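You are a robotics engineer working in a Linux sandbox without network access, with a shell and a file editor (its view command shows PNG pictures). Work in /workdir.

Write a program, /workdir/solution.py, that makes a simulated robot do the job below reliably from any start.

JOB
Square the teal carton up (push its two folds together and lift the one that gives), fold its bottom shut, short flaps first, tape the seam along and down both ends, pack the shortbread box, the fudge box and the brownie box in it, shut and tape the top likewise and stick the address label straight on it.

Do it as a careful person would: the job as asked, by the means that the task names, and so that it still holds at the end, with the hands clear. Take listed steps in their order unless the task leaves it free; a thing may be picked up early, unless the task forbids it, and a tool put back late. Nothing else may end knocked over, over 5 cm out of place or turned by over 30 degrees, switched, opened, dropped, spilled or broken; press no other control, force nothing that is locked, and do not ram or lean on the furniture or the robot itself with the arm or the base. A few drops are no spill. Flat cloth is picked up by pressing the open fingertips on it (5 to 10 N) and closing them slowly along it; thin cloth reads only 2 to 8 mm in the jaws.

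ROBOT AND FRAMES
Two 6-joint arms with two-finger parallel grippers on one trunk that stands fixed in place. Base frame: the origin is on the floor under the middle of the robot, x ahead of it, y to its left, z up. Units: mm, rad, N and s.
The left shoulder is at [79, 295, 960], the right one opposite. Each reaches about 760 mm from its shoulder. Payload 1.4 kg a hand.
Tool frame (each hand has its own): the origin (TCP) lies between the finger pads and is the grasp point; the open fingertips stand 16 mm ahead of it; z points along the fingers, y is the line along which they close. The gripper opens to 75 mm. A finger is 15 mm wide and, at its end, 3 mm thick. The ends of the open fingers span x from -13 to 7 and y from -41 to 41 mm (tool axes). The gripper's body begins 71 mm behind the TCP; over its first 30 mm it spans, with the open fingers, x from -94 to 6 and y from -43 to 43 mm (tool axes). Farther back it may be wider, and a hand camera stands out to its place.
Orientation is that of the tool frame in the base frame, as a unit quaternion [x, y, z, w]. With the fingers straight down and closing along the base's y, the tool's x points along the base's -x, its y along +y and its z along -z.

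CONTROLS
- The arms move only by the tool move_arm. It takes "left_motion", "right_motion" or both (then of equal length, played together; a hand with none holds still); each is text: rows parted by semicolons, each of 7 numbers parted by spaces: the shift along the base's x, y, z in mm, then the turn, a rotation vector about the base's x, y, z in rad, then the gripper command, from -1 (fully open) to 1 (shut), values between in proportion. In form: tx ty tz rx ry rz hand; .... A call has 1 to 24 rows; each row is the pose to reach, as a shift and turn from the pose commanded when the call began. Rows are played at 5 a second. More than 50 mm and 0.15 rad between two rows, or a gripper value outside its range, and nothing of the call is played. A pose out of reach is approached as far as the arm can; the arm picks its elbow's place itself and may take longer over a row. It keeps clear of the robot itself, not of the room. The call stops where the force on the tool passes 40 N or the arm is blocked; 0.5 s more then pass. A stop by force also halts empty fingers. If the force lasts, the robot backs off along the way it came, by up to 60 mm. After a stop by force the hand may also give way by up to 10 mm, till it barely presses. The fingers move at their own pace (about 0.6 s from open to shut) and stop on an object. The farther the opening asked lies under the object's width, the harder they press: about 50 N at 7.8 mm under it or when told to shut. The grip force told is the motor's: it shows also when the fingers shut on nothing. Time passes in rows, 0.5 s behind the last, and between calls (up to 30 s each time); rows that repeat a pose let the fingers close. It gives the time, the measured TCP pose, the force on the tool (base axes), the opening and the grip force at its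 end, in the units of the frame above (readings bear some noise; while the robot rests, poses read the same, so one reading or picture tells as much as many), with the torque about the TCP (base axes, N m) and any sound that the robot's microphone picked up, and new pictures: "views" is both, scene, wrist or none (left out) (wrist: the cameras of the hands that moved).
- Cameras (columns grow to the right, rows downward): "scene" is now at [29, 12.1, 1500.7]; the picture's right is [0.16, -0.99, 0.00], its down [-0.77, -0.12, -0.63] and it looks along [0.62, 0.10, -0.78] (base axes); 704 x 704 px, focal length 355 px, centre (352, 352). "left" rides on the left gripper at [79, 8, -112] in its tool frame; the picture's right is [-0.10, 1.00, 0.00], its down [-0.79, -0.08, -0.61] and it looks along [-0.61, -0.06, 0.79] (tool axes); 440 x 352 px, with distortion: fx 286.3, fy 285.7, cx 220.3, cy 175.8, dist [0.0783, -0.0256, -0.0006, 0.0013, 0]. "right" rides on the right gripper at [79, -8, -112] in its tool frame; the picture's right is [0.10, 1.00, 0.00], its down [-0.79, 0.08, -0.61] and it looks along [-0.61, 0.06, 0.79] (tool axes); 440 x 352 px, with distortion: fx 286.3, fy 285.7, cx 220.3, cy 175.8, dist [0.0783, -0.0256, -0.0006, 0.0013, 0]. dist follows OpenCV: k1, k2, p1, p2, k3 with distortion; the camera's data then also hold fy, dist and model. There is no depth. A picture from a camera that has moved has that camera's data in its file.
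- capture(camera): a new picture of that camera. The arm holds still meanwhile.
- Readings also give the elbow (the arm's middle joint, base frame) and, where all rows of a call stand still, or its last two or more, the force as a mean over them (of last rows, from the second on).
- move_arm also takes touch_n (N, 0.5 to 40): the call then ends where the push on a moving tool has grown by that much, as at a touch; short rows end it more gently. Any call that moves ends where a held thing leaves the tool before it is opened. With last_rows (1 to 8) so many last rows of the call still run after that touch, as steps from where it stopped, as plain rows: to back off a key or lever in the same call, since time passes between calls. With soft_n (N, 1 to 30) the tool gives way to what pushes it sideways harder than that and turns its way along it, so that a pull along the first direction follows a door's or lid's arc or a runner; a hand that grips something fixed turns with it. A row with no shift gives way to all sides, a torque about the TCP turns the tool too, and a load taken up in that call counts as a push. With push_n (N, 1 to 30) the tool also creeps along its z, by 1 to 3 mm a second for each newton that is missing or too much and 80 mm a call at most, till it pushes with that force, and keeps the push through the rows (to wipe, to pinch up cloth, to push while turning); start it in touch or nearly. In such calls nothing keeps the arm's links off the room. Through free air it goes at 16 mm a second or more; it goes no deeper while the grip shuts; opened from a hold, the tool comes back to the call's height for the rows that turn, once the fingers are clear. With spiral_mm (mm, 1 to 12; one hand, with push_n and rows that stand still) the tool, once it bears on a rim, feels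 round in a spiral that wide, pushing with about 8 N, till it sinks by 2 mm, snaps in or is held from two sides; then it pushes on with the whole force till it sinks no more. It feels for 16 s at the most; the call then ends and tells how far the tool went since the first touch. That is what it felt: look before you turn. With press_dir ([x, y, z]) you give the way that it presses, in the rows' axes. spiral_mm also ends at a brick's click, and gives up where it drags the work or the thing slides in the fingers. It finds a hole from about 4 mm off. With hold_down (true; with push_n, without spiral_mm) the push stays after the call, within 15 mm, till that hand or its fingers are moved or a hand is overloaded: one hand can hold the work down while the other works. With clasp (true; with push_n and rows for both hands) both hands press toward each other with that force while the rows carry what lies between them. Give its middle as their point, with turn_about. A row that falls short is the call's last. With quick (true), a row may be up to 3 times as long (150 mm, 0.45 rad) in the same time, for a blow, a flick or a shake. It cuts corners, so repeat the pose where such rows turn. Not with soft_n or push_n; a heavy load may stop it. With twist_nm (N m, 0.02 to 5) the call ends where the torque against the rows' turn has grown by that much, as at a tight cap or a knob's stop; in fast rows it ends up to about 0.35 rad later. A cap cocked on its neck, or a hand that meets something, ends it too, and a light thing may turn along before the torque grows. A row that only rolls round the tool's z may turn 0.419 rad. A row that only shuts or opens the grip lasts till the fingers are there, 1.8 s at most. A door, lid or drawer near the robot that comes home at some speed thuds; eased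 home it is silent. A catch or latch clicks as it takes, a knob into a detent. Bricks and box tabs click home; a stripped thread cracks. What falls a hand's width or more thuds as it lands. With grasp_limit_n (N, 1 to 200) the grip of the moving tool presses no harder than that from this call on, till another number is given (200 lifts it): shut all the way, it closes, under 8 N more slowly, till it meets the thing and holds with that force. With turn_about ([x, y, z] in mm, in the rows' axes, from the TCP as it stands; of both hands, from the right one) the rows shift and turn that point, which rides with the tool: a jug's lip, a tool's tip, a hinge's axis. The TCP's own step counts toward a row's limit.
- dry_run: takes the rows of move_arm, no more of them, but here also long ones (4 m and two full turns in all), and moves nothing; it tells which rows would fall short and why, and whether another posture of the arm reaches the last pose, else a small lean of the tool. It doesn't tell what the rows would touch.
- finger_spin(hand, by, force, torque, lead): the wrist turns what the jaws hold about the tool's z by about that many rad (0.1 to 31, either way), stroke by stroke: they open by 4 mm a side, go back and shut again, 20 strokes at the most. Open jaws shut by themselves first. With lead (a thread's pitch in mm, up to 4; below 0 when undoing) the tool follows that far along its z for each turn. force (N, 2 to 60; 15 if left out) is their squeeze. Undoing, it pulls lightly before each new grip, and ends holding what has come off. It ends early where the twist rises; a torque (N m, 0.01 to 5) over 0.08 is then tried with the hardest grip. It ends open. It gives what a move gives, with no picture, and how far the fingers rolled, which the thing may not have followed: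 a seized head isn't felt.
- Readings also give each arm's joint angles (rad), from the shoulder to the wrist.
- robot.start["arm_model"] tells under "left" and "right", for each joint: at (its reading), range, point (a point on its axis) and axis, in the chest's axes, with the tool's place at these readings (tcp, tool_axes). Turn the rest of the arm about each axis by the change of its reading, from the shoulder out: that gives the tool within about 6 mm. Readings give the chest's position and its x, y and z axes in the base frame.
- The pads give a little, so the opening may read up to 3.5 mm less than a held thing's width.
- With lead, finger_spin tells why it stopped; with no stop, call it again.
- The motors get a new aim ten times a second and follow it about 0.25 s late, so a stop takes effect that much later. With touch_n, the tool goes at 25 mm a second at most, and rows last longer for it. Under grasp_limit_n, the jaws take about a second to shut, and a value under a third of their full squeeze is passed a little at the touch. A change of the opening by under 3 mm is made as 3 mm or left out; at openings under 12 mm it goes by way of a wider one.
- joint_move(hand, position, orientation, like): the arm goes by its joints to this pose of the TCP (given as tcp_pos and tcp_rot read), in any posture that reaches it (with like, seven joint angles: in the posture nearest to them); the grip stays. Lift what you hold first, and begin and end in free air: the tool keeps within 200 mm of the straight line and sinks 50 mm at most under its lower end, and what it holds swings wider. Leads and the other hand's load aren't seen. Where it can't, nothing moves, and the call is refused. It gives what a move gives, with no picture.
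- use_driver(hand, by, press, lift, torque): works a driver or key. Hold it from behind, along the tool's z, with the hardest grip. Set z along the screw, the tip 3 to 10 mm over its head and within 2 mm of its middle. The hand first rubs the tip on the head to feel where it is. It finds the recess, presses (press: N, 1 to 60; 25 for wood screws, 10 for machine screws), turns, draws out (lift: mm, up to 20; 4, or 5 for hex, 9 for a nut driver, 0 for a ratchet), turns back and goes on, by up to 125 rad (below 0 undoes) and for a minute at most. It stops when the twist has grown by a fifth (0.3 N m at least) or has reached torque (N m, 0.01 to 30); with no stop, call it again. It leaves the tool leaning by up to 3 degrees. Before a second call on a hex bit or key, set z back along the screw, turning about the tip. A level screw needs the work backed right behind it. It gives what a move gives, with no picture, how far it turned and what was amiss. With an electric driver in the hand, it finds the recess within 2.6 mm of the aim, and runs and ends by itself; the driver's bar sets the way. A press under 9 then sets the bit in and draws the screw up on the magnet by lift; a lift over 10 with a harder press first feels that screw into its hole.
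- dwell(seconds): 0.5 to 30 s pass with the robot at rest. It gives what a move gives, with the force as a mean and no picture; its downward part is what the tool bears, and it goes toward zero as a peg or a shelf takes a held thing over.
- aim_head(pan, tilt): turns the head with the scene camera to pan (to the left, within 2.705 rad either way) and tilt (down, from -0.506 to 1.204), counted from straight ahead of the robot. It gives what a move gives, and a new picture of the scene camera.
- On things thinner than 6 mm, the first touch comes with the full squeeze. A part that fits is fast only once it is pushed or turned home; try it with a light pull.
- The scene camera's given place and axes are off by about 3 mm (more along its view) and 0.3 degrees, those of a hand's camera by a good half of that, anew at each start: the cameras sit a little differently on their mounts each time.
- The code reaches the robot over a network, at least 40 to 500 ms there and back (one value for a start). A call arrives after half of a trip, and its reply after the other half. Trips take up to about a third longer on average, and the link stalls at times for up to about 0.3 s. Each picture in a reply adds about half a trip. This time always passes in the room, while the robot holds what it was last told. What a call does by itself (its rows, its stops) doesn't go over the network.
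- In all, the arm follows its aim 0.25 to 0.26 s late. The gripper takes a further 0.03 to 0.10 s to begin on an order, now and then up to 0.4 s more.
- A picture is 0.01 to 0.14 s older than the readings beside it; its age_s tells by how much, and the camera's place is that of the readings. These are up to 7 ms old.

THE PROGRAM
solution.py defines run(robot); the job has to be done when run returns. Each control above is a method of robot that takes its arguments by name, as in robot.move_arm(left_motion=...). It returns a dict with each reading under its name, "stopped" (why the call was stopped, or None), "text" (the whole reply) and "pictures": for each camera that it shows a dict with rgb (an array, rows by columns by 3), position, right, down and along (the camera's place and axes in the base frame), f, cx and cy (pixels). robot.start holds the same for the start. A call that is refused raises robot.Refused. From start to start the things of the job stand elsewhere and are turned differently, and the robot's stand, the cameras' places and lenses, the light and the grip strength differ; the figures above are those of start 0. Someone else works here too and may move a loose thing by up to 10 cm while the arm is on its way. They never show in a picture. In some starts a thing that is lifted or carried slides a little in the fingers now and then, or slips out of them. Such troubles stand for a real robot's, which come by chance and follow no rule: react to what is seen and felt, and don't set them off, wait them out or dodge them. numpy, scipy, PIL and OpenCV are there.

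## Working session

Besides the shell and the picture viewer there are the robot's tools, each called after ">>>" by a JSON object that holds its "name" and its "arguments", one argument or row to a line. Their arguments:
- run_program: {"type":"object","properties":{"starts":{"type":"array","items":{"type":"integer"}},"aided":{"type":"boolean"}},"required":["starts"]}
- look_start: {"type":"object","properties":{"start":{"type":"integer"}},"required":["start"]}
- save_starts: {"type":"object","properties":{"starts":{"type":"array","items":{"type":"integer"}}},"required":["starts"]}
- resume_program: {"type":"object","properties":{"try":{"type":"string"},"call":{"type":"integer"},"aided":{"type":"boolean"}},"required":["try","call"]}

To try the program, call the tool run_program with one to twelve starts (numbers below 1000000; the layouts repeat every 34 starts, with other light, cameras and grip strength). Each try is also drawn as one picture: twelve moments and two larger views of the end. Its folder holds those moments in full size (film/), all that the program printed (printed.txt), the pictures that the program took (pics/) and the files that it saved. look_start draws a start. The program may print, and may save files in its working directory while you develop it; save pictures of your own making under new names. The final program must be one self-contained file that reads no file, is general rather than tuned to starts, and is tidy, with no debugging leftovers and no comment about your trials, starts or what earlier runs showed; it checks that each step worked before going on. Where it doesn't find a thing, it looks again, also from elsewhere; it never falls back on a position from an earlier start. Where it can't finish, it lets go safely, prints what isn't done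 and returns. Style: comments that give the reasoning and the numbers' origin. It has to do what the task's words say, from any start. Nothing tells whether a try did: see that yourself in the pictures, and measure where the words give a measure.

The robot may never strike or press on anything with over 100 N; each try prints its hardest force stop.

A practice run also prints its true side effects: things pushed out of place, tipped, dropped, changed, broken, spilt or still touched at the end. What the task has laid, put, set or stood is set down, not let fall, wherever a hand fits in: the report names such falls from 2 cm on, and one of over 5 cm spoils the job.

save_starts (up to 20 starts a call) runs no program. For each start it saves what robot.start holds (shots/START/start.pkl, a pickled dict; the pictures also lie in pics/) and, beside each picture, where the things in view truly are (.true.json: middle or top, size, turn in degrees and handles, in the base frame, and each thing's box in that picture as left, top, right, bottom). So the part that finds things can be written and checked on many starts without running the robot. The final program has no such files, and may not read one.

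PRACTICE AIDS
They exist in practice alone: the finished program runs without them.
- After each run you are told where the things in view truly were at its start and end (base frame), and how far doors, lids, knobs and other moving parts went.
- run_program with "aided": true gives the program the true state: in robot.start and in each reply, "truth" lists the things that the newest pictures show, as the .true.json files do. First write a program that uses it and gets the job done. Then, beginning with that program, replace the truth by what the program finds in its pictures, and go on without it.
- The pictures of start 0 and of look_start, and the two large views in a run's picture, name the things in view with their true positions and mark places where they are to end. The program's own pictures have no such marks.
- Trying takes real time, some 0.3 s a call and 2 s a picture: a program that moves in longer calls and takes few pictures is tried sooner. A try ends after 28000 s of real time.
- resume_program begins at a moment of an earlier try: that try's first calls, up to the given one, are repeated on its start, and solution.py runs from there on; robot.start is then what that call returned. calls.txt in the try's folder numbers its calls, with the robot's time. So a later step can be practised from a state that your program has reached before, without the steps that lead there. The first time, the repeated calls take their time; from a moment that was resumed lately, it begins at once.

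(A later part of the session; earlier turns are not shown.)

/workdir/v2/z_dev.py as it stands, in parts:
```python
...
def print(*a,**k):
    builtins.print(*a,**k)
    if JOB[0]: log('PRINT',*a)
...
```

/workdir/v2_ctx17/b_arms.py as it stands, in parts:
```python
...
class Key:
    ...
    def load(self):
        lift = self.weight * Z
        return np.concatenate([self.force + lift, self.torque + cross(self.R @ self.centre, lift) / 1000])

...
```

```bash
cd /workdir; cat v2/d_eyes.py
```

```text
# ------------------------------------------------------------------ vision
# A thing is a list of parts: (block, colour of its two z faces, colour of its other faces).
# It is found by laying that model over the picture and drawing its outline onto the colour edges.

# Hue and its spread (degrees) and the saturation that counts in full, measured after white balance.
COLOURS = {'teal': (180, 28, 0.3), 'yellow': (47, 18, 0.3), 'pink': (335, 30, 0.14), 'blue': (211, 28, 0.2),
           'red': (2, 20, 0.3), 'tan': (29, 20, 0.25)}


def project(lens, eye, R, points):
    fx, fy, cx, cy, (k1, k2, p1, p2, k3) = lens
    local = (points - eye) @ R
    u, v = np.moveaxis(local[..., :2] / np.maximum(local[..., 2:], 1), -1, 0)
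    r2 = np.minimum(u * u + v * v, 1.5)
    gain = 1 + r2 * (k1 + r2 * (k2 + r2 * k3))
    return np.stack([fx * (u * gain + 2 * p1 * u * v + p2 * (r2 + 2 * u * u)) + cx,
                     fy * (v * gain + 2 * p2 * u * v + p1 * (r2 + 2 * v * v)) + cy], -1)


def first_hit(eye, rays, parts):
    """The colour that each ray meets first ('' for none), how many ray lengths away, and on which part."""
    R = vec([b.R for b, *_ in parts])
    start = vec([(eye - b.middle) @ b.R for b, *_ in parts])[:, None]
    half = vec([b.size / 2 for b, *_ in parts])[:, None]
    along = rays @ R + 1e-12
    enter, leave = (-np.sign(along) * half - start) / along, (np.sign(along) * half - start) / along
    depth = np.where((enter.max(2) < leave.min(2)) & (enter.max(2) > 0), enter.max(2), np.inf)
    nearest, each = depth.argmin(0), np.arange(len(rays))
    colours = np.array([part[1:] for part in parts], 'U8')[nearest, 1 * (enter[nearest, each].argmax(1) != 2)]
    return np.where(np.isfinite(depth.min(0)), colours, ''), depth.min(0), nearest


class View:
    """A picture with its camera's corrected place; hidden marks the pixels that the arms cover."""

    def __init__(self, picture, eye, R):
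        self.eye, self.R = eye, R
        # The given centre counts from the picture's corner, the array from its first pixel's middle.
        self.lens = (picture['f'], picture.get('fy', picture['f']), picture['cx'] - 0.5, picture['cy'] - 0.5, picture.get('dist', [0] * 5))
        rgb = cv2.GaussianBlur(np.float32(picture['rgb']), (0, 0), 0.6)
        # The table, the fingers and the walls are grey: they give the white balance.
        sample = rgb[::4, ::4].reshape(-1, 3)
        grey = sample[(np.ptp(sample, axis=1) < 0.25 * sample.max(1)) & (sample.min(1) > 60) & (sample.max(1) < 245)]
        cast = np.median(grey / grey.mean(1, keepdims=True), 0) if len(grey) > 100 else np.ones(3)
        # Highlights are squeezed toward pure white whatever the cast, so they are spread out again first.
        self.rgb = np.float32(np.stack([np.interp(rgb[..., i], (0, 190, 235, 255), (0, 190 / k, 245 / k ** 0.6, 300)) for i, k in enumerate(cast)], -1))
        self.hidden = np.zeros(rgb.shape[:2], np.uint8)
        self.maps = {}

    def pixels(self, points):
        return project(self.lens, self.eye, self.R, points)

    def hide_balls(self, centres, radii):
        depth = (centres - self.eye) @ self.R[:, 2]
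        for centre, radius, d in zip(centres, radii, depth):
            if d > radius + 20:
                size = self.lens[0] * (radius + 8) * norm(centre - self.eye) / d ** 2
                cv2.circle(self.hidden, tuple(np.int32(self.pixels(centre)).tolist()), int(size), 1, -1)

    def hide_hull(self, points):
        hull = cv2.convexHull(np.int32(self.pixels(points)))
        cv2.fillConvexPoly(self.hidden, hull, 1)
        cv2.polylines(self.hidden, [hull], True, 1, 9)

    def map(self, colour):
        """For each pixel, how much it looks like the colour (0 to 1) and how much light of that colour it has."""
        if colour not in self.maps:
            r, g, b = cv2.split(self.rgb)
            across, up, bright = r - (g + b) / 2, 0.866 * (g - b), (r + g + b) / 3
            strength = np.hypot(across, up) / (bright + 15)
            if colour == 'white':
                like = np.clip(1.5 - strength / 0.16, 0, 1) * np.clip(bright / 255, 0, 1) ** 2
                light = np.minimum(np.minimum(r, g), b) ** 3 / 255 ** 2  # the feeder under the label is nearly as bright
            else:
                hue, spread, full = COLOURS[colour]
                off = wrap(np.degrees(np.arctan2(up, across)) - hue, 360) / spread
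                like = np.clip(1.5 - 1.5 * off ** 2, 0, 1) * np.clip(1.4 * strength / full - 0.4, 0, 1)
                light = across * np.cos(rad(hue)) + up * np.sin(rad(hue))
            self.maps[colour] = np.float32(like), np.float32(np.maximum(light, 0))
        return self.maps[colour]

    @staticmethod
    def read(image, pixels, outside=0):
        """Values at a table of pixels."""
        return cv2.remap(image, np.float32(pixels), None, cv2.INTER_LINEAR, borderValue=outside)

    def seen(self, pixels):
        return self.read(self.hidden, pixels, 1) == 0

    def outline(self, parts, spacing):
        """Points on the parts' edges, about so many pixels apart, that border on one of the colours.

        Gives for each its part, its place in that part, the way out of the colour (3D, one pixel long) and the colour.
        """
        owner, local, along = [], [], []
        for i, (block, *_) in enumerate(parts):
            scale = self.lens[0] / norm(block.middle - self.eye)
            for k in range(3):
                count = int(round(block.size[k] * scale / spacing))
                shares = (np.arange(count) + 0.5) / max(count, 1) - 0.5
                points = [np.roll([s, a, b], k) for s in shares for a in (-0.5, 0.5) for b in (-0.5, 0.5)]
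                owner, local, along = owner + [i] * len(points), local + points, along + [block.R[:, k]] * len(points)
        owner, local = np.array(owner, int), vec(local).reshape(-1, 3)
        rays = places(parts, owner, local) - self.eye
        out = unit(np.cross(vec(along).reshape(-1, 3), rays)) * norm(rays)[:, None] / self.lens[0]
        (plus, d1, _), (minus, d2, _) = [first_hit(self.eye, rays + s * 0.05 * out, parts) for s in (1, -1)]
        on_top = abs(np.minimum(d1, d2) - 1) < 0.002
        found = []
        for sign, inner, outer in ((1, minus, plus), (-1, plus, minus)):
            # Narrow gaps don't show, and narrow strips of a part mostly lie in the shade.
            within, _, part = first_hit(self.eye, rays - sign * 5 * unit(out), parts)
            beyond = first_hit(self.eye, rays + sign * 2.5 * out, parts)[0]
            keep = on_top & (inner != '') & (inner != outer) & (within == inner) & (part == owner) & (beyond != inner)
            found.append((owner[keep], local[keep], sign * out[keep], inner[keep]))
        return [np.concatenate(column) for column in zip(*found)]

    def edges(self, parts, reach, spacing=6):
        """Where the outline's points are in the picture, looking so many pixels to both sides.

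        Gives part, place, normal, the pixel found, and whether one was.
        """
        owner, local, out, colour = self.outline(parts, spacing)
        points = places(parts, owner, local)
        here = self.pixels(points)
        normal = unit(self.pixels(points + out) - here)
        steps = np.arange(-reach - 3, reach + 3.1, 0.5)
        lines = here[:, None] + steps[:, None] * normal[:, None]
        keep = self.seen(lines)[:, len(steps) // 2 - 6:len(steps) // 2 + 7].all(1) if len(lines) else np.zeros(0, bool)
        owner, local, normal, here, lines, colour = [v[keep] for v in (owner, local, normal, here, lines, colour)]
        if not len(lines):
            return owner, local, normal, here, np.zeros(0, bool)
        like, light = np.zeros((2,) + lines.shape[:2])
        for name in set(colour):
            like[colour == name], light[colour == name] = [self.read(m, lines[colour == name]) for m in self.map(name)]

        def mean(values, side):
            return sum(values[:, 6 + side * k:len(steps) - 6 + side * k] for k in (1, 2, 3, 4)) / 4
        drop = mean(like, -1) * (mean(light, -1) - mean(light, 1)) / (mean(light, -1) + 15)
        drop = drop * self.seen(lines + 3 * normal[:, None])[:, 6:-6]
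        best = np.argmax(drop * (1 - 0.3 * abs(steps[6:-6]) / reach), 1)
        # To a fraction of a pixel, the edge is the centre of the light's fall nearby.
        around = best[:, None] + np.arange(1, 11)
        fall = np.minimum(np.diff(np.take_along_axis(light, around, 1), axis=1), 0) ** 2 + 1e-6
        shift = (fall * (steps[around[:, 1:]] - 0.25)).sum(1) / fall.sum(1)
        return owner, local, normal, here + shift[:, None] * normal, drop[np.arange(len(best)), best] > 0.15

    def likeness(self, parts, moves, grain=1.0):
        """How well the picture shows the parts' outline, for each of the moves (functions of points)."""
        owner, local, out, colour = self.outline(parts, 8 * grain)
        points, total, count = places(parts, owner, local), 0, 0
        for name in set(colour):
            like = cv2.GaussianBlur(self.map(name)[0], (0, 0), 1.2 * grain)
            inner, outer = [self.pixels(moves((points + s * grain * out)[colour == name])) for s in (-1.5, 3.5)]
            seen = self.seen(inner) & self.seen(outer)
            total = total + (seen * (self.read(like, inner) - self.read(like, outer))).sum(1)
            count = count + seen.sum(1)
        return total / np.maximum(count, 0.6 * len(points) + 1)

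    def coverage(self, parts):
        """The share of the parts' outline that is in the picture and not behind an arm."""
        owner, local, *_ = self.outline(parts, 6)
        return self.seen(self.pixels(places(parts, owner, local))[None]).mean() if len(owner) else 0.0

    def amount(self, colour, points):
        """How much the visible ones of these points look like the colour."""
        pixels = self.pixels(vec(points).reshape(1, -1, 3))
        seen = self.seen(pixels)
        return (self.read(self.map(colour)[0], pixels) * seen).sum() / max(seen.sum(), 1)


def places(parts, owner, local):
    middle, R, size = [vec([getattr(b, key) for b, *_ in parts])[owner] for key in ('middle', 'R', 'size')]
    return middle + (R @ (local * size)[..., None])[..., 0]


def refine(views, stage, first, doubt, reaches, grain=0.5, start=None):
    """The numbers that lay the model best over the pictures, and for each the share of its outline that is there.

    stage(x) gives the parts, and may place the views' cameras; doubt tells how well the first guess is known.
    """
    first, doubt = vec(first), vec(doubt)
    x = vec(first if start is None else start)
    for reach in reaches:
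        parts = stage(x)
        edges = [view.edges(parts, reach) for view in views]

        def misses(x):
            parts = stage(x)
            return np.concatenate([((view.pixels(places(parts, owner, local)) - pixel) * normal).sum(1)
                                   for view, (owner, local, normal, pixel, _) in zip(views, edges)])
        miss, found = misses(x), np.concatenate([e[4] for e in edges])
        slope = np.column_stack([(misses(x + 0.001 * d) - miss) * 1000 for d in np.diag(doubt)])
        step = np.zeros(len(x))
        for scale in np.geomspace(reach, max(grain, reach / 4), 6):
            weight = found / (1 + ((miss + slope @ step) / scale) ** 2) / (3 * grain) ** 2  # neighbours err alike
            step = -np.linalg.solve(slope.T * weight @ slope + np.eye(len(x)), slope.T * weight @ miss + (x - first) / doubt)
        x = x + step * doubt
    good = np.split(found & (abs(misses(x)) < 2.4 * grain), np.cumsum([len(e[4]) for e in edges])[:-1])
    return x, vec([g.sum() / max(len(g), 12) for g in good])


def search(view, model, around, span, turn, grain):
    """The likeliest x, y and yaw for model(x, y, yaw), within span (mm) and turn (rad) of a guess: one for each range of yaws."""
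    middle = vec(*around[:2], TABLE)
    pace = 2.5 * grain * norm(middle - view.eye) / view.lens[0]
    size = max(norm(b.corners()[:, :2] - around[:2]).max() for b, *_ in model(*around))
    line = np.linspace(-span, span, 2 * int(span / pace) + 1)
    shifts = vec([[x, y, 0] for x in line for y in line])
    yaws = around[2] + np.linspace(-turn, turn, 2 * int(turn * size / pace) + 1)
    found = []
    for group in np.array_split(yaws, min(len(yaws), 1 + int(6 * turn))):  # the outline hardly changes within a third of a radian
        parts = model(*around[:2], group.mean())
        for yaws in np.array_split(group, 1 + len(group) * len(shifts) // 20000):
            turns = spin(2, group.mean() - yaws)
            like = view.likeness(parts, lambda p: (((p - middle) @ turns)[:, None] + middle + shifts[:, None]).reshape(-1, *p.shape), grain)
            like = like - np.tile(0.02 * (norm(shifts) / span) ** 2, len(yaws))  # where the picture leaves it open, the guess holds
            i, j = divmod(np.argmax(like), len(shifts))
            found.append((np.max(like), *(around[:2] + shifts[j, :2]), yaws[i]))
    return vec(sorted(found, reverse=True))[:, 1:]


def spots(view, colour, height, size, edge):
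    """Where on the table, at that height, a colour stands out most within a square of the size.

    In glare the table's own rim looks white, so white counts only well within it.
    """
    x, y = np.meshgrid(np.arange(edge - 20, edge + DEPTH + 20, 4.0), np.arange(-720, 560, 4.0), indexing='ij')
    pixels = view.pixels(np.stack([x, y, np.full_like(x, TABLE + height)], -1))
    like = view.read(view.map(colour)[0], pixels) * view.seen(pixels)
    amount = cv2.blur(like, (size // 4,) * 2, borderType=cv2.BORDER_CONSTANT)
    amount = cv2.GaussianBlur(amount - cv2.blur(like, (size // 2,) * 2, borderType=cv2.BORDER_REPLICATE), (0, 0), size / 24)
    if colour == 'white':
        amount[(x < edge + 100) | (y < -300)] = 0
    found = []
    while len(found) < 4 and amount.max() > 0.015:
        i = np.unravel_index(amount.argmax(), x.shape)
        found.append((x[i], y[i]))
        amount[np.hypot(x - x[i], y - y[i]) < 0.8 * size] = 0
    return found


def fit(view, model, around, span, turn):
    """x, y and yaw of a thing that lies near a guess, and the share of its visible outline that fits the picture."""
    grain = max(1, 1.5 * view.lens[0] / norm(vec(*around[:2], TABLE) - view.eye))  # no finer than 1.5 mm

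    def stage(v):  # a flat view also shows by how much its camera's height is off
        return [(block.placed(v[3] * Z, np.eye(3)), *colours) for block, *colours in model(*v[:3])]
    found = [refine([view], stage, np.r_[first, 0], (10, 10, 0.2, 1.5), np.int32(grain * vec(5, 3, 2.4)), 0.6 * grain)
             for first in search(view, model, vec(around), span, turn, grain)[:4]]
    x, shares = max(found, key=lambda fitted: fitted[1][0])
    return x[:3], shares[0]


def table_edge(view):
    """The x of the table's front edge, where the dark floor gives way to the light top."""
    x, y = np.meshgrid(np.arange(170, 480, 2.0), np.arange(-450, 450, 6.0), indexing='ij')
    light = view.read(view.rgb.max(2), view.pixels(np.stack([x, y, np.full_like(x, TABLE)], -1)))
    profile = np.median(light, 1)
    return x[3 + np.argmax(profile[6:] / (profile[:-6] + 30)), 0]


def mount(hand):
    """A hand camera's place and axes in the tool's axes, from the fingertips, as the robot's data give them."""
    place = vec(79, 7.9 * SIDE[hand], -128.3)
    along = vec(0, 0, -25.6) - place
    return place, axes(along, x=cross(along, Z))


FINGER = vec([[x, y, -back] for back, x0 in ((0, -8), (22, -25), (70, -92)) for x in (x0, 7) for y in (0, 3 + 0.29 * back)])
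LIMB_BALLS = vec([[0, 0, z, 62] for z in (0, 70, 140, 210)])  # the upper arm


class Eyes:
    """The three cameras. The scene camera's head is aimed once, so that its error stays the same."""

    def __init__(self, arms):
        self.arms = arms
        self.error = {camera: np.zeros(6) for camera in ('scene',) + HANDS}  # of each one's place and axes

    def place(self, view):
        (eye, R), error = view.given, self.error[view.camera]
        if view.camera != 'scene':
            tip, tool = forward(view.camera, view.joints + self.arms.zero[view.camera])
            place, turn = mount(view.camera)
            eye, R = tip + tool @ place, tool @ turn
        view.eye, view.R = eye + R @ error[:3], R @ from_vector(error[3:])

    def look(self, camera='scene'):
        arms = self.arms
        picture = arms.note(arms.robot.capture(camera=camera))['pictures'][camera]
        view = View(picture, vec(picture['position']), axes(vec(picture['along']), x=vec(picture['right'])))
        view.camera, view.given = camera, (view.eye, view.R)
        view.joints = None if camera == 'scene' else arms.read_joints(camera)
        self.place(view)
        for hand in HANDS:
            q, width = arms.joints(hand), arms.opening(hand)
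            (top, upper), _, _, (tip, R) = links(hand, q)
            for side in (-1, 1):
                if camera in (hand, 'scene') or (tip - view.eye) @ view.R[:, 2] > 110:
                    view.hide_hull(tip + ((FINGER + width / 2 * Y) * (1, side, 1)) @ R.T)
            if hand == camera:
                view.hidden[266:] = 1  # the gripper's body
            else:
                view.hide_balls(arm_balls(hand, q[None], vec([width]))[0], np.minimum(RADII, 52))
                view.hide_balls(top + LIMB_BALLS[:, :3] @ upper.T, LIMB_BALLS[:, 3])
        return view

    def calibrate(self, views, flat):
        """The joints' zero errors and the cameras', from pictures of the flat carton."""
        errors = *self.error.values(), *self.arms.zero.values()

        def stage(x):
            for error, value in zip(errors, x[3:].reshape(5, 6)):
                error[:] = value
            for view in views:
                self.place(view)
            return carton_parts(flat.but(x=x[0], y=x[1], yaw=x[2]))
        camera, joints = np.r_[2, 2, 3, rad([0.25] * 3)], rad([1, 1, 1, 2.5, 2.5, 3.5])
        doubt = np.r_[20, 20, 0.05, camera, 0.6 * camera, 0.6 * camera, joints, joints]
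        first = np.r_[flat.x, flat.y, flat.yaw, np.zeros(30)]
        x, shares = refine(views, stage, first, doubt, (40, 30, 20, 12, 8, 6, 5), 1.5, first + np.r_[0, 0, 0, np.ravel(errors)])
        stage(x)
        return flat.but(x=x[0], y=x[1], yaw=x[2]), shares


def look_key(hand, at, turn, dip, distance, roll, width=0.0):
    """A hand's camera looks at a point: over the shut fingers, or between the open ones."""
    sight = heading(azimuth(at - shoulder(hand)) + turn, dip)
    R = axes(sight, x=-Z) @ spin(2, roll) @ spin(1, rad(37.7 if width else 21))
    return Key(at - distance * sight - R @ mount(hand)[0], R, width)


def plan_look(at, distance, blocks, screens, avoid):
    """The hand and key for a steep view of a point, past the screens, and from elsewhere than the places to avoid."""
    def margins(hand, v):
        key = look_key(hand, at, *v)
        eye = key.p + key.R @ mount(hand)[0]
        free = min([b.distance(np.linspace(at, eye, 8)[1:]).min() for b in screens], default=99)
        anew = min([norm(unit(eye - at) - unit(other - at)) for other in avoid], default=1)
        return np.r_[rate({hand: [key]}, blocks, spare=0) - 10, 35 * v[1], 35 + (distance - v[2]) / 4, free - 25, 10 + 40 * anew]
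    firsts = [(0, 0.8), (0, 1.2)] + [(-0.8, 0.9), (0.8, 0.9)] * bool(avoid)
    choices = [(hand, [*first, distance, 0], [-1.2, 0.6, distance - 20, -1.5], [1.2, 1.5, distance + 80, 1.5]) for hand in HANDS for first in firsts]
    hand, v, _ = best_of(margins, choices, 50, 2)
    return hand, look_key(hand, at, *v)


def calibration_keys(hand, flat, blocks, near):
    """Views of the flat carton, whole or of its corners, from postures that differ as much as may be."""
    rng = np.random.default_rng(0)
    points = [flat.middle + near * flat.R @ vec(*rng.choice((-1, 1), 2) * (150, 95), 0) for _ in range(300)]
    ways = rng.uniform([-1.2, 0.65, 200 if near else 300, -1.9], [1.2, 1.45, 240 if near else 380, 1.9], (300, 4))
    keys = [look_key(hand, at, *way, 75) for at, way in zip(points, ways)]
    q, _, room = solve(hand, keys)
    good = [i for i in np.flatnonzero(room > 0.2) if rate({hand: [keys[i]]}, blocks, spare=0).min() > 20]
    chosen = [good[np.argmin(norm(q[good] - q[good].mean(0)))]]
    while len(chosen) < 4:
        chosen.append(good[np.argmax(cdist(q[good], q[chosen]).min(1))])
    return [keys[i] for i in chosen]


def carton_parts(c):
    """The carton's panels; the four flaps of a shut end show as one."""
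    shut = [end for end in (BOTTOM, TOP) if min(c.flaps[end, wall] for wall in WALLS) > rad(85)]
    R = axes(c.R[:, 1], x=c.R[:, 0])
    lids = [Block(c.middle + end * RIM['long'] * R[:, 2], R, (LONG + 2 * CARD, SHORT + 2 * CARD, CARD)) for end in shut]
    return [(block, 'teal', '') for block in lids + [b for name, b in c.panels().items() if name[0] not in shut]]


def disc(middle, radius, height):
    """A wheel about z, as six spokes."""
    return [Block(middle, spin(2, a), (1.97 * radius, 0.53 * radius, height)) for a in np.arange(6) * np.pi / 6]


GUN_PARTS = ([(HANDLE, 'red', 'red')] + [(b, 'red', 'red') for b in disc((-113, 58, 2), 36, 50)]
             + [(b, 'tan', '') for b in disc((-113, 58, 0), 55, 48)])


def gun_parts(roller, G):
    return [(block.placed(roller, G), *colours) for block, *colours in GUN_PARTS]


# What is looked for on the table: its model, its colour with the height and width at which that lies, and how it may be turned.
LOOKS = {'carton': (lambda *v: carton_parts(flat_at(*v)), 'teal', 8, 260, -np.pi / 2, rad(50)),
         'tape gun': (lambda *v: gun_parts(*gun_at(*v)), 'red', 50, 120, 0.5, np.pi / 2),
         'label': (lambda *v: [(label_at(*v), 'white', '')], 'white', 75, 64, 0, rad(45)),
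         'tray': (lambda *v: [(tray_at(*v), 'tan', 'tan')], 'tan', 16, 200, 0, rad(10))}
for box, paint in zip(BOXES, ('yellow', 'pink', 'blue')):
    LOOKS[box] = (lambda *v, box=box, paint=paint: [(box_at(box, *v), paint, paint)], paint, 25, 80, 0, np.pi / 2)


def handle_parts(*place):
    """From close by only the gun's handle is to be trusted: the roll's face may mirror the light."""
    return gun_parts(*gun_at(*place))[:1]


def find(view, name, edge):
    """Places on the table where a thing may lie, the likeliest first, each with the share of its whole outline that fits."""
    model, colour, height, size, yaw, turn = LOOKS[name]
    found = [fit(view, model, (*spot, yaw), 0.2 * size + 15, turn) for spot in spots(view, colour, height, size, edge)]
    found = [(place, share * view.coverage(model(*place))) for place, share in found]
    return sorted([f for f in found if f[1] > 0.2], key=lambda f: -f[1])


def fit_carton(view, c, span, turn):
    """The carton near where it is thought to be, with the angles of the flaps that stand up.

    Until its short flaps are folded, it may spring back out of square.
    """
    flaps = [name for name, angle in c.flaps.items() if c.turns % 2 and name[0] == upper_end(c) and angle < rad(65)]
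    flaps += [(BOTTOM, 'back')] * bool(c.turns == 0 and c.flaps[BOTTOM, 'back'])
    loose = (BOTTOM, 'left') in flaps or (c.turns == 0 and c.shear > rad(15))

    def state(x, y, yaw, shear=c.shear, *angles):
        return c.but(yaw=yaw, shear=shear, flaps={**c.flaps, **dict(zip(flaps, angles))}).moved_to(vec(x, y))
    place = search(view, lambda *v: carton_parts(state(*v)), vec(*c.middle[:2], c.yaw), span, turn, 1.5)[0]
    x, shares = refine([view], lambda v: carton_parts(state(*v)), np.r_[place, c.shear, [c.flaps[name] for name in flaps]],
                       np.r_[10, 10, 0.1, 0.1 if loose else 1e-4, [0.12] * len(flaps)], (7, 5, 3, 2), 0.6)
    return state(*x), shares[0]


def likeliest(view, states, span, turn):
    """Of several states of the carton, the one that fits best; in a near tie, the first."""
    fits = [fit_carton(view, c, span, turn) for c in states]
    return max(fits, key=lambda fitted: fitted[1] + 0.03 * (fitted is fits[0]))
```

```bash
cd /workdir; cat v2/b_arms.py; cat tmp/look.py; cat tmp/u8.py
```

```text
# ------------------------------------------------------------------ motion
# The joints are springs with dry friction. Both were measured from the readings:
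# a row is commanded beyond its aim by the friction's lag and by the deflection
# that makes the wanted force, so forces need no sensor.

STIFFNESS = vec(80, 80, 80, 10, 10, 10)  # N m / rad
LAG = vec(4.5, 13, 10, 11, 9, 8) / 1000  # rad


class Short(Trouble):
    """A row was not played to its end."""


class Key:
    """A pose to pass, the jaws' opening there, and the force (N) and torque (N m) to exert.

    weight (N) is what the hand carries besides, at centre in the tool's axes.
    """

    weight, centre = 0.0, ZERO

    def __init__(self, p, R, width=0.0, force=ZERO, torque=ZERO, weight=0.0, centre=ZERO):
        self.p, self.R, self.width = vec(p), R, float(width)
        self.force, self.torque, self.weight, self.centre = vec(force), vec(torque), weight, centre

    def load(self):
        lift = self.weight * Z
        return np.concatenate([self.force + lift, self.torque + cross(self.R @ self.centre, lift) / 1000])

    def but(self, shift=ZERO, **changes):
        return Key(**{**vars(self), 'p': self.p + shift, **changes})

    def towards(self, other, part):
        mix = {k: v + (getattr(other, k) - v) * part for k, v in vars(self).items() if k != 'R'}
        return Key(R=from_vector(to_vector(other.R @ self.R.T) * part) @ self.R, **mix)


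def solve(hand, keys):
    """Joint angles at the keys, those to command for the keys' forces, and the room left to the limits."""
    q, room = inverse(hand, vec([k.p for k in keys]), vec([k.R for k in keys]))
    load = vec([k.load() for k in keys])
    if not load.any():
        return q, q, room
    aim = q + (jacobian(hand, q) @ load[..., None])[..., 0] / STIFFNESS
    # The elbow must not be commanded through the stretched posture, at 0.24 rad.
    limit = np.minimum(np.minimum(aim - RANGE[:, 0], RANGE[:, 1] - aim).min(-1), aim[:, 2] - 0.35)
    return q, aim, np.minimum(room, limit)


class Arms:
    """Both arms, moved in true poses: the readings are corrected by the joints' zero errors."""

    def __init__(self, robot):
        self.robot = robot
        self.reading = dict(robot.start)
        self.zero = {h: np.zeros(6) for h in HANDS}
        self.bias = {h: np.zeros(6) for h in HANDS}
        self.commanded, self.goal, self.drift = {}, {}, {}
        self.stopped = []  # the hands that were stopped since they were last at rest
        for hand in HANDS:
            self.restart(hand, self.opening(hand))

    def restart(self, hand, width):
        """Take the measured pose as the commanded one, as the robot does after a stop."""
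        R = Rotation.from_quat(self.reading[hand + '_tcp_rot']).as_matrix()
        self.commanded[hand] = vec(self.reading[hand + '_tcp_pos']), R
        self.goal[hand] = Key(*self.pose(hand), width)
        self.drift[hand] = np.zeros(6)

    def resume(self, hand):
        """In free air after a stop: the pose that the robot then took is not told, so it is given a known one."""
        p, R = self.commanded[hand]
        self.stopped = [other for other in self.stopped if other != hand]
        with suppress(self.robot.Refused):
            self.note(self.robot.joint_move(hand=hand, position=p.tolist(), orientation=Rotation.from_matrix(R).as_quat().tolist(),
                                            like=list(self.reading[hand + '_joint angles'])))

    def note(self, reply):
        self.reading.update(reply)
        return reply

    def read_joints(self, hand):
        j, s = self.reading[hand + '_joint angles'], SIDE[hand]
        return vec(-s * j[0], j[1], j[3], j[4], s * (j[5] - np.pi / 2), -s * j[6])

    def joints(self, hand):
        return self.read_joints(hand) + self.zero[hand]

    def pose(self, hand):
        return forward(hand, self.joints(hand))

    def opening(self, hand):
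        return self.reading[hand + '_grip_width']

    def push(self, hand):
        """The force at the fingertips, from how far the joints are sprung; the wrist's tell it best."""
        q, aim, _ = solve(hand, [self.goal[hand]])
        torque = STIFFNESS * (aim[0] - self.joints(hand))
        doubt = STIFFNESS * LAG
        return np.linalg.lstsq(jacobian(hand, q[0])[:, :3] / doubt[:, None], torque / doubt, rcond=None)[0]

    def wait(self, seconds):
        self.note(self.robot.dwell(seconds=seconds))

    def rows(self, hand, keys):
        """TCP poses to command for the keys, and which way each joint's friction then acts."""
        q, aim, room = solve(hand, [self.goal[hand]] + keys)
        if room[1:].min() < min(room[0], 0) - 0.02:
            raise Trouble('a pose is out of the %s arm\'s reach' % hand)
        drift = [self.drift[hand]]
        for change in np.diff(q, axis=0):
            drift.append(np.clip(drift[-1] + change / 0.003, -1, 1))
        aim = aim[1:] - self.zero[hand] + self.bias[hand] + vec(drift[1:]) * LAG
        p, R = forward(hand, np.clip(aim, RANGE[:, 0] + 0.01, RANGE[:, 1] - 0.01))
        return p - AHEAD * R[..., 2], R, drift[1:]

    def move(self, step=35.0, options=None, **paths):
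        """Take one or both hands through their keys, in step with each other, at most step mm a row."""
        paths = {h: [p] if isinstance(p, Key) else list(p) for h, p in paths.items()}
        count = max(map(len, paths.values()))
        paths = {h: [self.goal[h]] + p + p[-1:] * (count - len(p)) for h, p in paths.items()}
        pieces = np.ones(count)
        for keys in paths.values():
            for i, (a, b) in enumerate(zip(keys, keys[1:])):
                pieces[i] = max(pieces[i], norm(b.p - a.p) / step, norm(to_vector(b.R @ a.R.T)) * 300 / step,
                                norm(b.force - a.force) / 2.5, abs(b.width - a.width) / 20)
        paths = {h: [a.towards(b, (j + 1) / n) for a, b, n in zip(keys, keys[1:], np.ceil(pieces - 1e-6))
                     for j in range(int(n))] for h, keys in paths.items()}
        rows = {h: list(zip(*self.rows(h, keys), keys)) for h, keys in paths.items()}
        self.keep_within_limits(rows)
        for first in range(0, len(next(iter(rows.values()))), 24):
            self.play({h: r[first:first + 24] for h, r in rows.items()}, options or {})

    def keep_within_limits(self, rows):
        """Halve the rows that would pass move_arm's 50 mm or 0.15 rad."""
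        i = 0
        while i < len(next(iter(rows.values()))):
            before = {h: r[i - 1][:2] if i else self.commanded[h] for h, r in rows.items()}
            steps = {h: (r[i][0] - before[h][0], to_vector(r[i][1] @ before[h][1].T)) for h, r in rows.items()}
            if all(norm(shift) < 49 and norm(turn) < 0.148 for shift, turn in steps.values()):
                i += 1
                continue
            for h, (shift, turn) in steps.items():
                rows[h].insert(i, (before[h][0] + shift / 2, from_vector(turn / 2) @ before[h][1]) + rows[h][i][2:])

    def play(self, rows, options):
        motion = {}
        for hand, part in rows.items():
            p0, R0 = self.commanded[hand]
            lines = [(*(p - p0), *to_vector(R @ R0.T), np.clip(1 - k.width / 37.5, -1, 1)) for p, R, _, k in part]
            motion[hand + '_motion'] = ';'.join(' '.join('%.4f' % v for v in line) for line in lines)
        reply = self.note(self.robot.move_arm(**motion, **options))
        short = re.findall(r'(\w+) hand out of reach.*?row (\d+).*?short by ([\d.]+) mm and ([\d.]+) rad', reply['text'])
        for hand, part in rows.items():
            part = [self.commanded[hand]] + part[:min([int(row) for _, row, *_ in short], default=24)]
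            (p0, R0, *_), (p, R, self.drift[hand], self.goal[hand]) = part[-2:]
            # A row that falls short is the call's last, and stays commanded as far as it got.
            turn = to_vector(R0 @ R.T)
            back = min(1, sum((float(mm) + 300 * float(angle)) / (norm(p0 - p) + 300 * norm(turn) + 0.1) for h, _, mm, angle in short if h == hand))
            self.commanded[hand] = p + back * (p0 - p), from_vector(back * turn) @ R
            if reply['stopped']:
                self.restart(hand, self.goal[hand].width)
                self.stopped.append(hand)
        if reply['stopped']:
            raise Trouble(reply['stopped'])
        if short:
            raise Short(next(line for line in reply['text'].splitlines() if 'out of reach' in line))

    def jaws(self, hand, width, **options):
        """Open or shut one hand where it is, and give the fingers time to arrive."""
        self.move(options=options, **{hand: [self.goal[hand].but(width=width)] * 3})

    def settle(self, *hands):
        """In free air, take out what the joints still miss of their goal."""
        for hand in hands:
            miss = solve(hand, [self.goal[hand]])[0][0] - self.joints(hand)
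            self.bias[hand] = np.clip(self.bias[hand] + 0.7 * miss, -0.03, 0.03)


# ---------------------------------------------------------------- planning

# The robot's column, plate and shoulders, as large as dry_run shows it to take them, less 8 mm.
BODY = [Block((0, 0, 1200), np.eye(3), (110, 110, 700)), Block((0, 0, 849), np.eye(3), (340, 960, 30))] + [
    Block(shoulder(hand), np.eye(3), (120, 110, 200)) for hand in HANDS]


def clearance(balls, blocks, spare=0.0):
    """Least gap between the arm and the blocks, sparing the first mm of the fingers."""
    keep = BEHIND >= spare
    gaps = [(b.distance(balls[..., keep, :]) - RADII[keep]).min() for b in blocks]
    # A sheet of card may pass between the balls: then there are some close to both of its faces.
    for sheet in (b for b, gap in zip(blocks, gaps[:]) if b.size[2] < 5 and gap < 16):
        local = (balls - sheet.middle) @ sheet.R
        inset = (sheet.size[:2] / 2 - abs(local[..., :2])).min(-1)
        gaps.append(-np.minimum(*[np.where(abs(local[..., 2] - side) < 9, inset, -99).max(-1) for side in (-9, 9)]).max())
    return min(gaps, default=99.0)


def rate(paths, blocks, work=None, spare=20.0, table=True):
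    """Margins (mm) of hands' paths: to joint limits (100 mm a rad), things, the work and each other.

    work(i) gives the blocks that are being handled, as they stand at key i.
    """
    margins, aimed = [], []
    for hand, keys in paths.items():
        q, aim, room = solve(hand, keys)
        width = vec([k.width for k in keys])
        balls = arm_balls(hand, q, width)
        margins += [100 * room.min(), clearance(balls, blocks + BODY)]
        if table:
            margins.append((balls[..., 2] - RADII - TABLE)[:, BEHIND >= spare].min() + 10)
        if work:
            margins.append(min(clearance(b, work(i), spare) for i, b in enumerate(balls)) + 10)
        # The robot keeps its arms apart by their commanded poses, not by the true ones.
        aimed.append((balls, balls if aim is q else arm_balls(hand, aim, width)))
        # It takes an arm for blocked that stays some 120 mm behind its command.
        margins.append(125 - norm(aimed[-1][1] - balls)[:, 0].max())
    if len(aimed) == 2:
        margins.append(min(arm_gap(a, b) for a, b in zip(*aimed)) - 15)
    return vec(margins)


def merit(margins):
    """A soft minimum, so that every narrow margin counts and none beyond some 40 mm does."""
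    return -8 * np.logaddexp.reduce(-np.append(margins, 45) / 8)


def best(margins_of, first, low, high, rounds=250):
    """The numbers within bounds that give the widest margins, by a random climb from a first guess."""
    rng = np.random.default_rng(0)
    low, high = vec(low), vec(high)
    x = np.clip(vec(first), low, high)
    top = merit(margins_of(x))
    for i in range(rounds):
        if top > 33:
            break
        width = (high - low) * 0.35 * 0.15 ** (i / rounds) * (rng.random(len(x)) < max(0.4, 1.5 / len(x)))
        trial = np.clip(x + width * rng.standard_normal(len(x)), low, high)
        value = merit(margins_of(trial)) if width.any() else top
        if value > top:
            x, top = trial, value
    return x, margins_of(x)


def best_of(margins_of, choices, rounds=80, tried=3):
    """The best of several ways, each given as (way, first guess, low, high); the most promising are refined."""
    choices = sorted(choices, key=lambda choice: -merit(margins_of(choice[0], vec(choice[1]))))
    found = []
    for way, *bounds in choices[:tried]:
        found.append((way, *best(lambda v: margins_of(way, v), *bounds, rounds)))
        if merit(found[-1][2]) > 25:
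            break
    return max(found, key=lambda plan: merit(plan[2]))


def route(hand, start, goal, blocks, held=None, other=None):
    """Joint angles along a clear way from one key to another, or None.

    held are balls (tool axes: x, y, z, radius) of what the hand carries, other the balls of the other arm.
    """
    (q0, q1), _, _ = solve(hand, [start, goal])
    radii = RADII if held is None else np.r_[RADII, held[:, 3]]

    def gaps(q):
        balls = arm_balls(hand, q, np.full(len(q), max(start.width, goal.width)))
        if held is not None:
            p, R = forward(hand, q)
            balls = np.concatenate([balls, p[:, None] + held[:, :3] @ R.transpose(0, 2, 1)], 1)
        d = [balls[..., 2] - TABLE] + [b.distance(balls) for b in blocks + BODY]
        if other is not None:
            d.append((cdist(balls.reshape(-1, 3), other) - RADII).min(1).reshape(len(q), -1) - 15)
        return (np.min(d, 0) - radii).min(1), balls

    def through(vias):
        stops = [q0] + vias + [q1]
        counts = [2 + int(abs((b - a) * (550, 550, 400, 300, 250, 200)).max() / 25) for a, b in zip(stops, stops[1:])]
        q = np.vstack([q0] + [np.linspace(a, b, n)[1:] for a, b, n in zip(stops, stops[1:], counts)])
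        gap, balls = gaps(q)
        gone = np.r_[0, np.cumsum(norm(np.diff(balls, axis=0)).max(1))]
        # Near its two ends the way may be as narrow as they are.
        spare = gap - np.minimum(30, np.minimum(gap[0] + 0.15 * gone, gap[-1] + 0.15 * (gone[-1] - gone)) - 3)
        return spare.min(), q, gone, vias, spare.argmin(), np.searchsorted(np.cumsum(vec(counts) - 1), spare.argmin())

    def near(key, shift):
        q, room = inverse(hand, key.p + shift, key.R)
        return [q] if room > 0.03 else []

    def varied(q, spread, lift):
        q = q + rng.normal(0, spread, 6) - rng.uniform(0, lift) * vec(0, 1, 0, 0, 0, 0)
        return np.clip(q, np.maximum(RANGE[:, 0] + 0.1, (-9, -9, 0.6, -9, -9, -9)), RANGE[:, 1] - 0.1)

    rng = np.random.default_rng(1)
    tries = [[]] + [near(start, h * Z) + near(goal, h * Z) for h in (60, 130)]
    tries += [near(start, -h * start.R[:, 2]) + near(goal, -h * goal.R[:, 2]) for h in (50, 100)]
    found = None
    for i in range(400):
        if i < len(tries):
            vias = tries[i]
        elif i < 70:
            ends = [near(k, rng.normal(0, 35, 3) + rng.uniform(0, 90) * Z - rng.uniform(0, 70) * k.R[:, 2]) for k in (start, goal)]
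            vias = ends[0] + [varied((q0 + q1) / 2, 0.25, 0.6)] * (rng.random() < 0.6) + ends[1]
        else:  # the best way so far is bent where it is narrowest
            _, q, _, vias, narrowest, leg = found
            size = rng.uniform(0.03, 0.25)
            vias = vias[:leg] + [varied(q[narrowest], size, size)] + vias[leg:]
            if len(vias) > 1 and rng.random() < len(vias) / 6:
                del vias[rng.choice([k for k in (leg - 1, leg + 1) if 0 <= k < len(vias)])]
        way = through(vias)
        if found is None or way[0] > found[0]:
            found = way
        if found[0] >= -i / 40:
            break
    return found[1:3] if found[0] > -14 else None


def travel(arms, blocks, held=None, step=42.0, **goals):
    """Take hands through free air to their goals: together where they keep apart, else one by one."""
    held = held or {}

    def balls(hand, key):
        return arm_balls(hand, solve(hand, [key])[0], vec([key.width]))[0]

    def keys(hand, way, count=None):
        q, gone = way
        count = count or 1 + int(gone[-1] / step)
        parts = np.arange(1, count + 1) / count
        p, R = forward(hand, np.column_stack([np.interp(parts * gone[-1], gone, j) for j in q.T]))
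        return [arms.goal[hand].towards(goals[hand], f).but(p=a, R=b) for f, a, b in zip(parts, p, R)]

    if len(goals) == 2:
        ways = {h: route(h, arms.goal[h], goals[h], blocks, held.get(h)) for h in HANDS}
        if all(ways.values()) and not held:
            count = 1 + int(max(w[1][-1] for w in ways.values()) / step)
            paths = {h: keys(h, ways[h], count) for h in HANDS}
            gap = [arm_gap(*([balls(h, paths[h][i])] for h in HANDS)) for i in range(count)]
            if min(gap) > min(40, gap[0] - 3, gap[-1] - 3):
                return arms.move(step=49, **paths)
    for order in (list(goals), list(goals)[::-1])[:len(goals)]:
        now, ways = dict(arms.goal), {}
        for hand in order:
            other = HANDS[hand == 'left']
            ways[hand] = route(hand, now[hand], goals[hand], blocks, held.get(hand), balls(other, now[other]))
            now[hand] = goals[hand]
        if all(ways.values()) and (len(goals) == 1 or arm_gap([balls(order[0], goals[order[0]])], [balls(order[1], arms.goal[order[1]])]) > 15):
            for hand in order:
                arms.move(step=49, **{hand: keys(hand, ways[hand])})
            return None
    raise Trouble('no clear way for the arm')
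exec(open('/workdir/tmp/vlib.py').read())
import glob
def getlook(run,n):
    e=pickle.load(open('/workdir/runs/%s/look_%04d.pkl'%(run,n),'rb')); e['pic']['rgb']=cv2.imdecode(e['pic']['rgb'],1)
    st=pickle.loads(e['state']); a=Arms.__new__(Arms); a.__dict__.update(unpack(st['arms'])); a.reading=dict(st['reading'])
    class R:
        def capture(s,camera): return {'pictures':{camera:e['pic']}}
    a.robot=R(); ey=Eyes(a); ey.error=st['error']; j=Job.__new__(Job); j.arms,j.eyes=a,ey; j.__dict__.update(unpack(st['job']))
    return ey.look(e['cam']),j,e['truth']
CLS={'Key':Key,'Block':Block,'Carton':Carton}
def unpack(o):
    if isinstance(o,dict): return {k:unpack(v) for k,v in o.items()}
    if isinstance(o,list): return [unpack(v) for v in o]
    if isinstance(o,tuple) and len(o)==3 and isinstance(o[0],str) and o[0]=='@': x=object.__new__(CLS[o[1]]); x.__dict__.update(o[2]); return x
    return o
def looks(run): return [int(f[-8:-4]) for f in sorted(glob.glob('/workdir/runs/%s/look_*.pkl'%run))]
exec(open('/workdir/tmp/look.py').read())
ims=[]
run,n='110_start107',366
v,j,T=getlook(run,n); print(j.eyes.error['scene'][:3].round(1),np.degrees(j.eyes.error['scene'][3:]).round(2),v.given[0],v.lens)
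print([(k[12:],t.get('centre'),t.get('now')) for k,t in T.items() if k.startswith('teal')])
c=j.c.but(yaw=rad(-71)); c=c.moved_to(vec(577,-108)-76.75*vec(np.cos(rad(19)),np.sin(rad(19))))
for cal in (0,1):
    if cal: j.eyes.place(v)
    else: v.eye,v.R=v.given
    p=v.pixels(c.middle); ims.append(draw(v,carton_parts(c),3,3.4,(p[0]-75,p[1]-75,p[0]+75,p[1]+75)))
sheet(ims,2)
```

```bash
cd /workdir; export OMP_NUM_THREADS=1; cat > tmp/w1.py <<'E'
import pickle,glob,numpy as np
seen=set()
for d in sorted(glob.glob('runs/*_start*')):
    s=d.split('start')[1]
    if s in seen: continue
    fs=sorted(glob.glob(d+'/look_*.pkl'))
    for f in fs[:6]:
        try: e=pickle.load(open(f,'rb'))
        except Exception as x: continue
        if e.get('cam')=='scene':
            p=e['pic']; seen.add(s)
            import cv2
            im=cv2.imdecode(p['rgb'],1)
            print(s,im.shape[:2],{k:(np.round(v,3).tolist() if k not in('model',) else v) for k,v in p.items() if k in('f','fy','cx','cy','dist','model')}); break
E
python3 tmp/w1.py; python3 tmp/u8.py
```

```text
11 (704, 704) {'f': 318.1, 'cx': 352.0, 'cy': 352.0}
13 (704, 704) {'f': 280.4, 'cx': 352.0, 'cy': 352.0}
24 (704, 704) {'f': 301.2, 'cx': 352.0, 'cy': 352.0}
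8 (704, 704) {'f': 321.0, 'cx': 352.0, 'cy': 352.0}
0 (704, 704) {'f': 354.6, 'cx': 352.0, 'cy': 352.0}
1 (704, 704) {'f': 360.5, 'cx': 352.0, 'cy': 352.0}
20 (704, 704) {'f': 268.4, 'cx': 352.0, 'cy': 352.0}
26 (704, 704) {'f': 323.6, 'cx': 352.0, 'cy': 352.0}
3 (704, 704) {'f': 347.6, 'cx': 352.0, 'cy': 352.0}
5 (704, 704) {'f': 302.2, 'cx': 352.0, 'cy': 352.0}
34 (704, 704) {'f': 308.6, 'cx': 352.0, 'cy': 352.0}
35 (704, 704) {'f': 273.3, 'cx': 352.0, 'cy': 352.0}
37 (704, 704) {'f': 356.7, 'cx': 352.0, 'cy': 352.0}
43 (704, 704) {'f': 265.4, 'cx': 352.0, 'cy': 352.0}
46 (704, 704) {'f': 327.7, 'cx': 352.0, 'cy': 352.0}
54 (704, 704) {'f': 306.0, 'cx': 352.0, 'cy': 352.0}
58 (704, 704) {'f': 321.7, 'cx': 352.0, 'cy': 352.0}
60 (704, 704) {'f': 353.1, 'cx': 352.0, 'cy': 352.0}
73 (704, 704) {'f': 328.4, 'cx': 352.0, 'cy': 352.0}
107 (704, 704) {'f': 301.0, 'cx': 352.0, 'cy': 352.0}
36 (704, 704) {'f': 272.6, 'cx': 352.0, 'cy': 352.0}
50 (704, 704) {'f': 262.6, 'cx': 352.0, 'cy': 352.0}
57 (704, 704) {'f': 332.5, 'cx': 352.0, 'cy': 352.0}
67 (704, 704) {'f': 306.4, 'cx': 352.0, 'cy': 352.0}
69 (704, 704) {'f': 311.0, 'cx': 352.0, 'cy': 352.0}
71 (704, 704) {'f': 338.4, 'cx': 352.0, 'cy': 352.0}
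77 (704, 704) {'f': 277.8, 'cx': 352.0, 'cy': 352.0}
80 (704, 704) {'f': 272.0, 'cx': 352.0, 'cy': 352.0}
94 (704, 704) {'f': 347.0, 'cx': 352.0, 'cy': 352.0}
[ 1.   0.7 -1.1] [-0.17  0.3   0.05] [  25.1   -7.2 1490.3] (301.0, 301.0, 351.5, 351.5, [0, 0, 0, 0, 0])
[('', [577.0, -108.0, 866.0], None), ('inside', None, None)]
```

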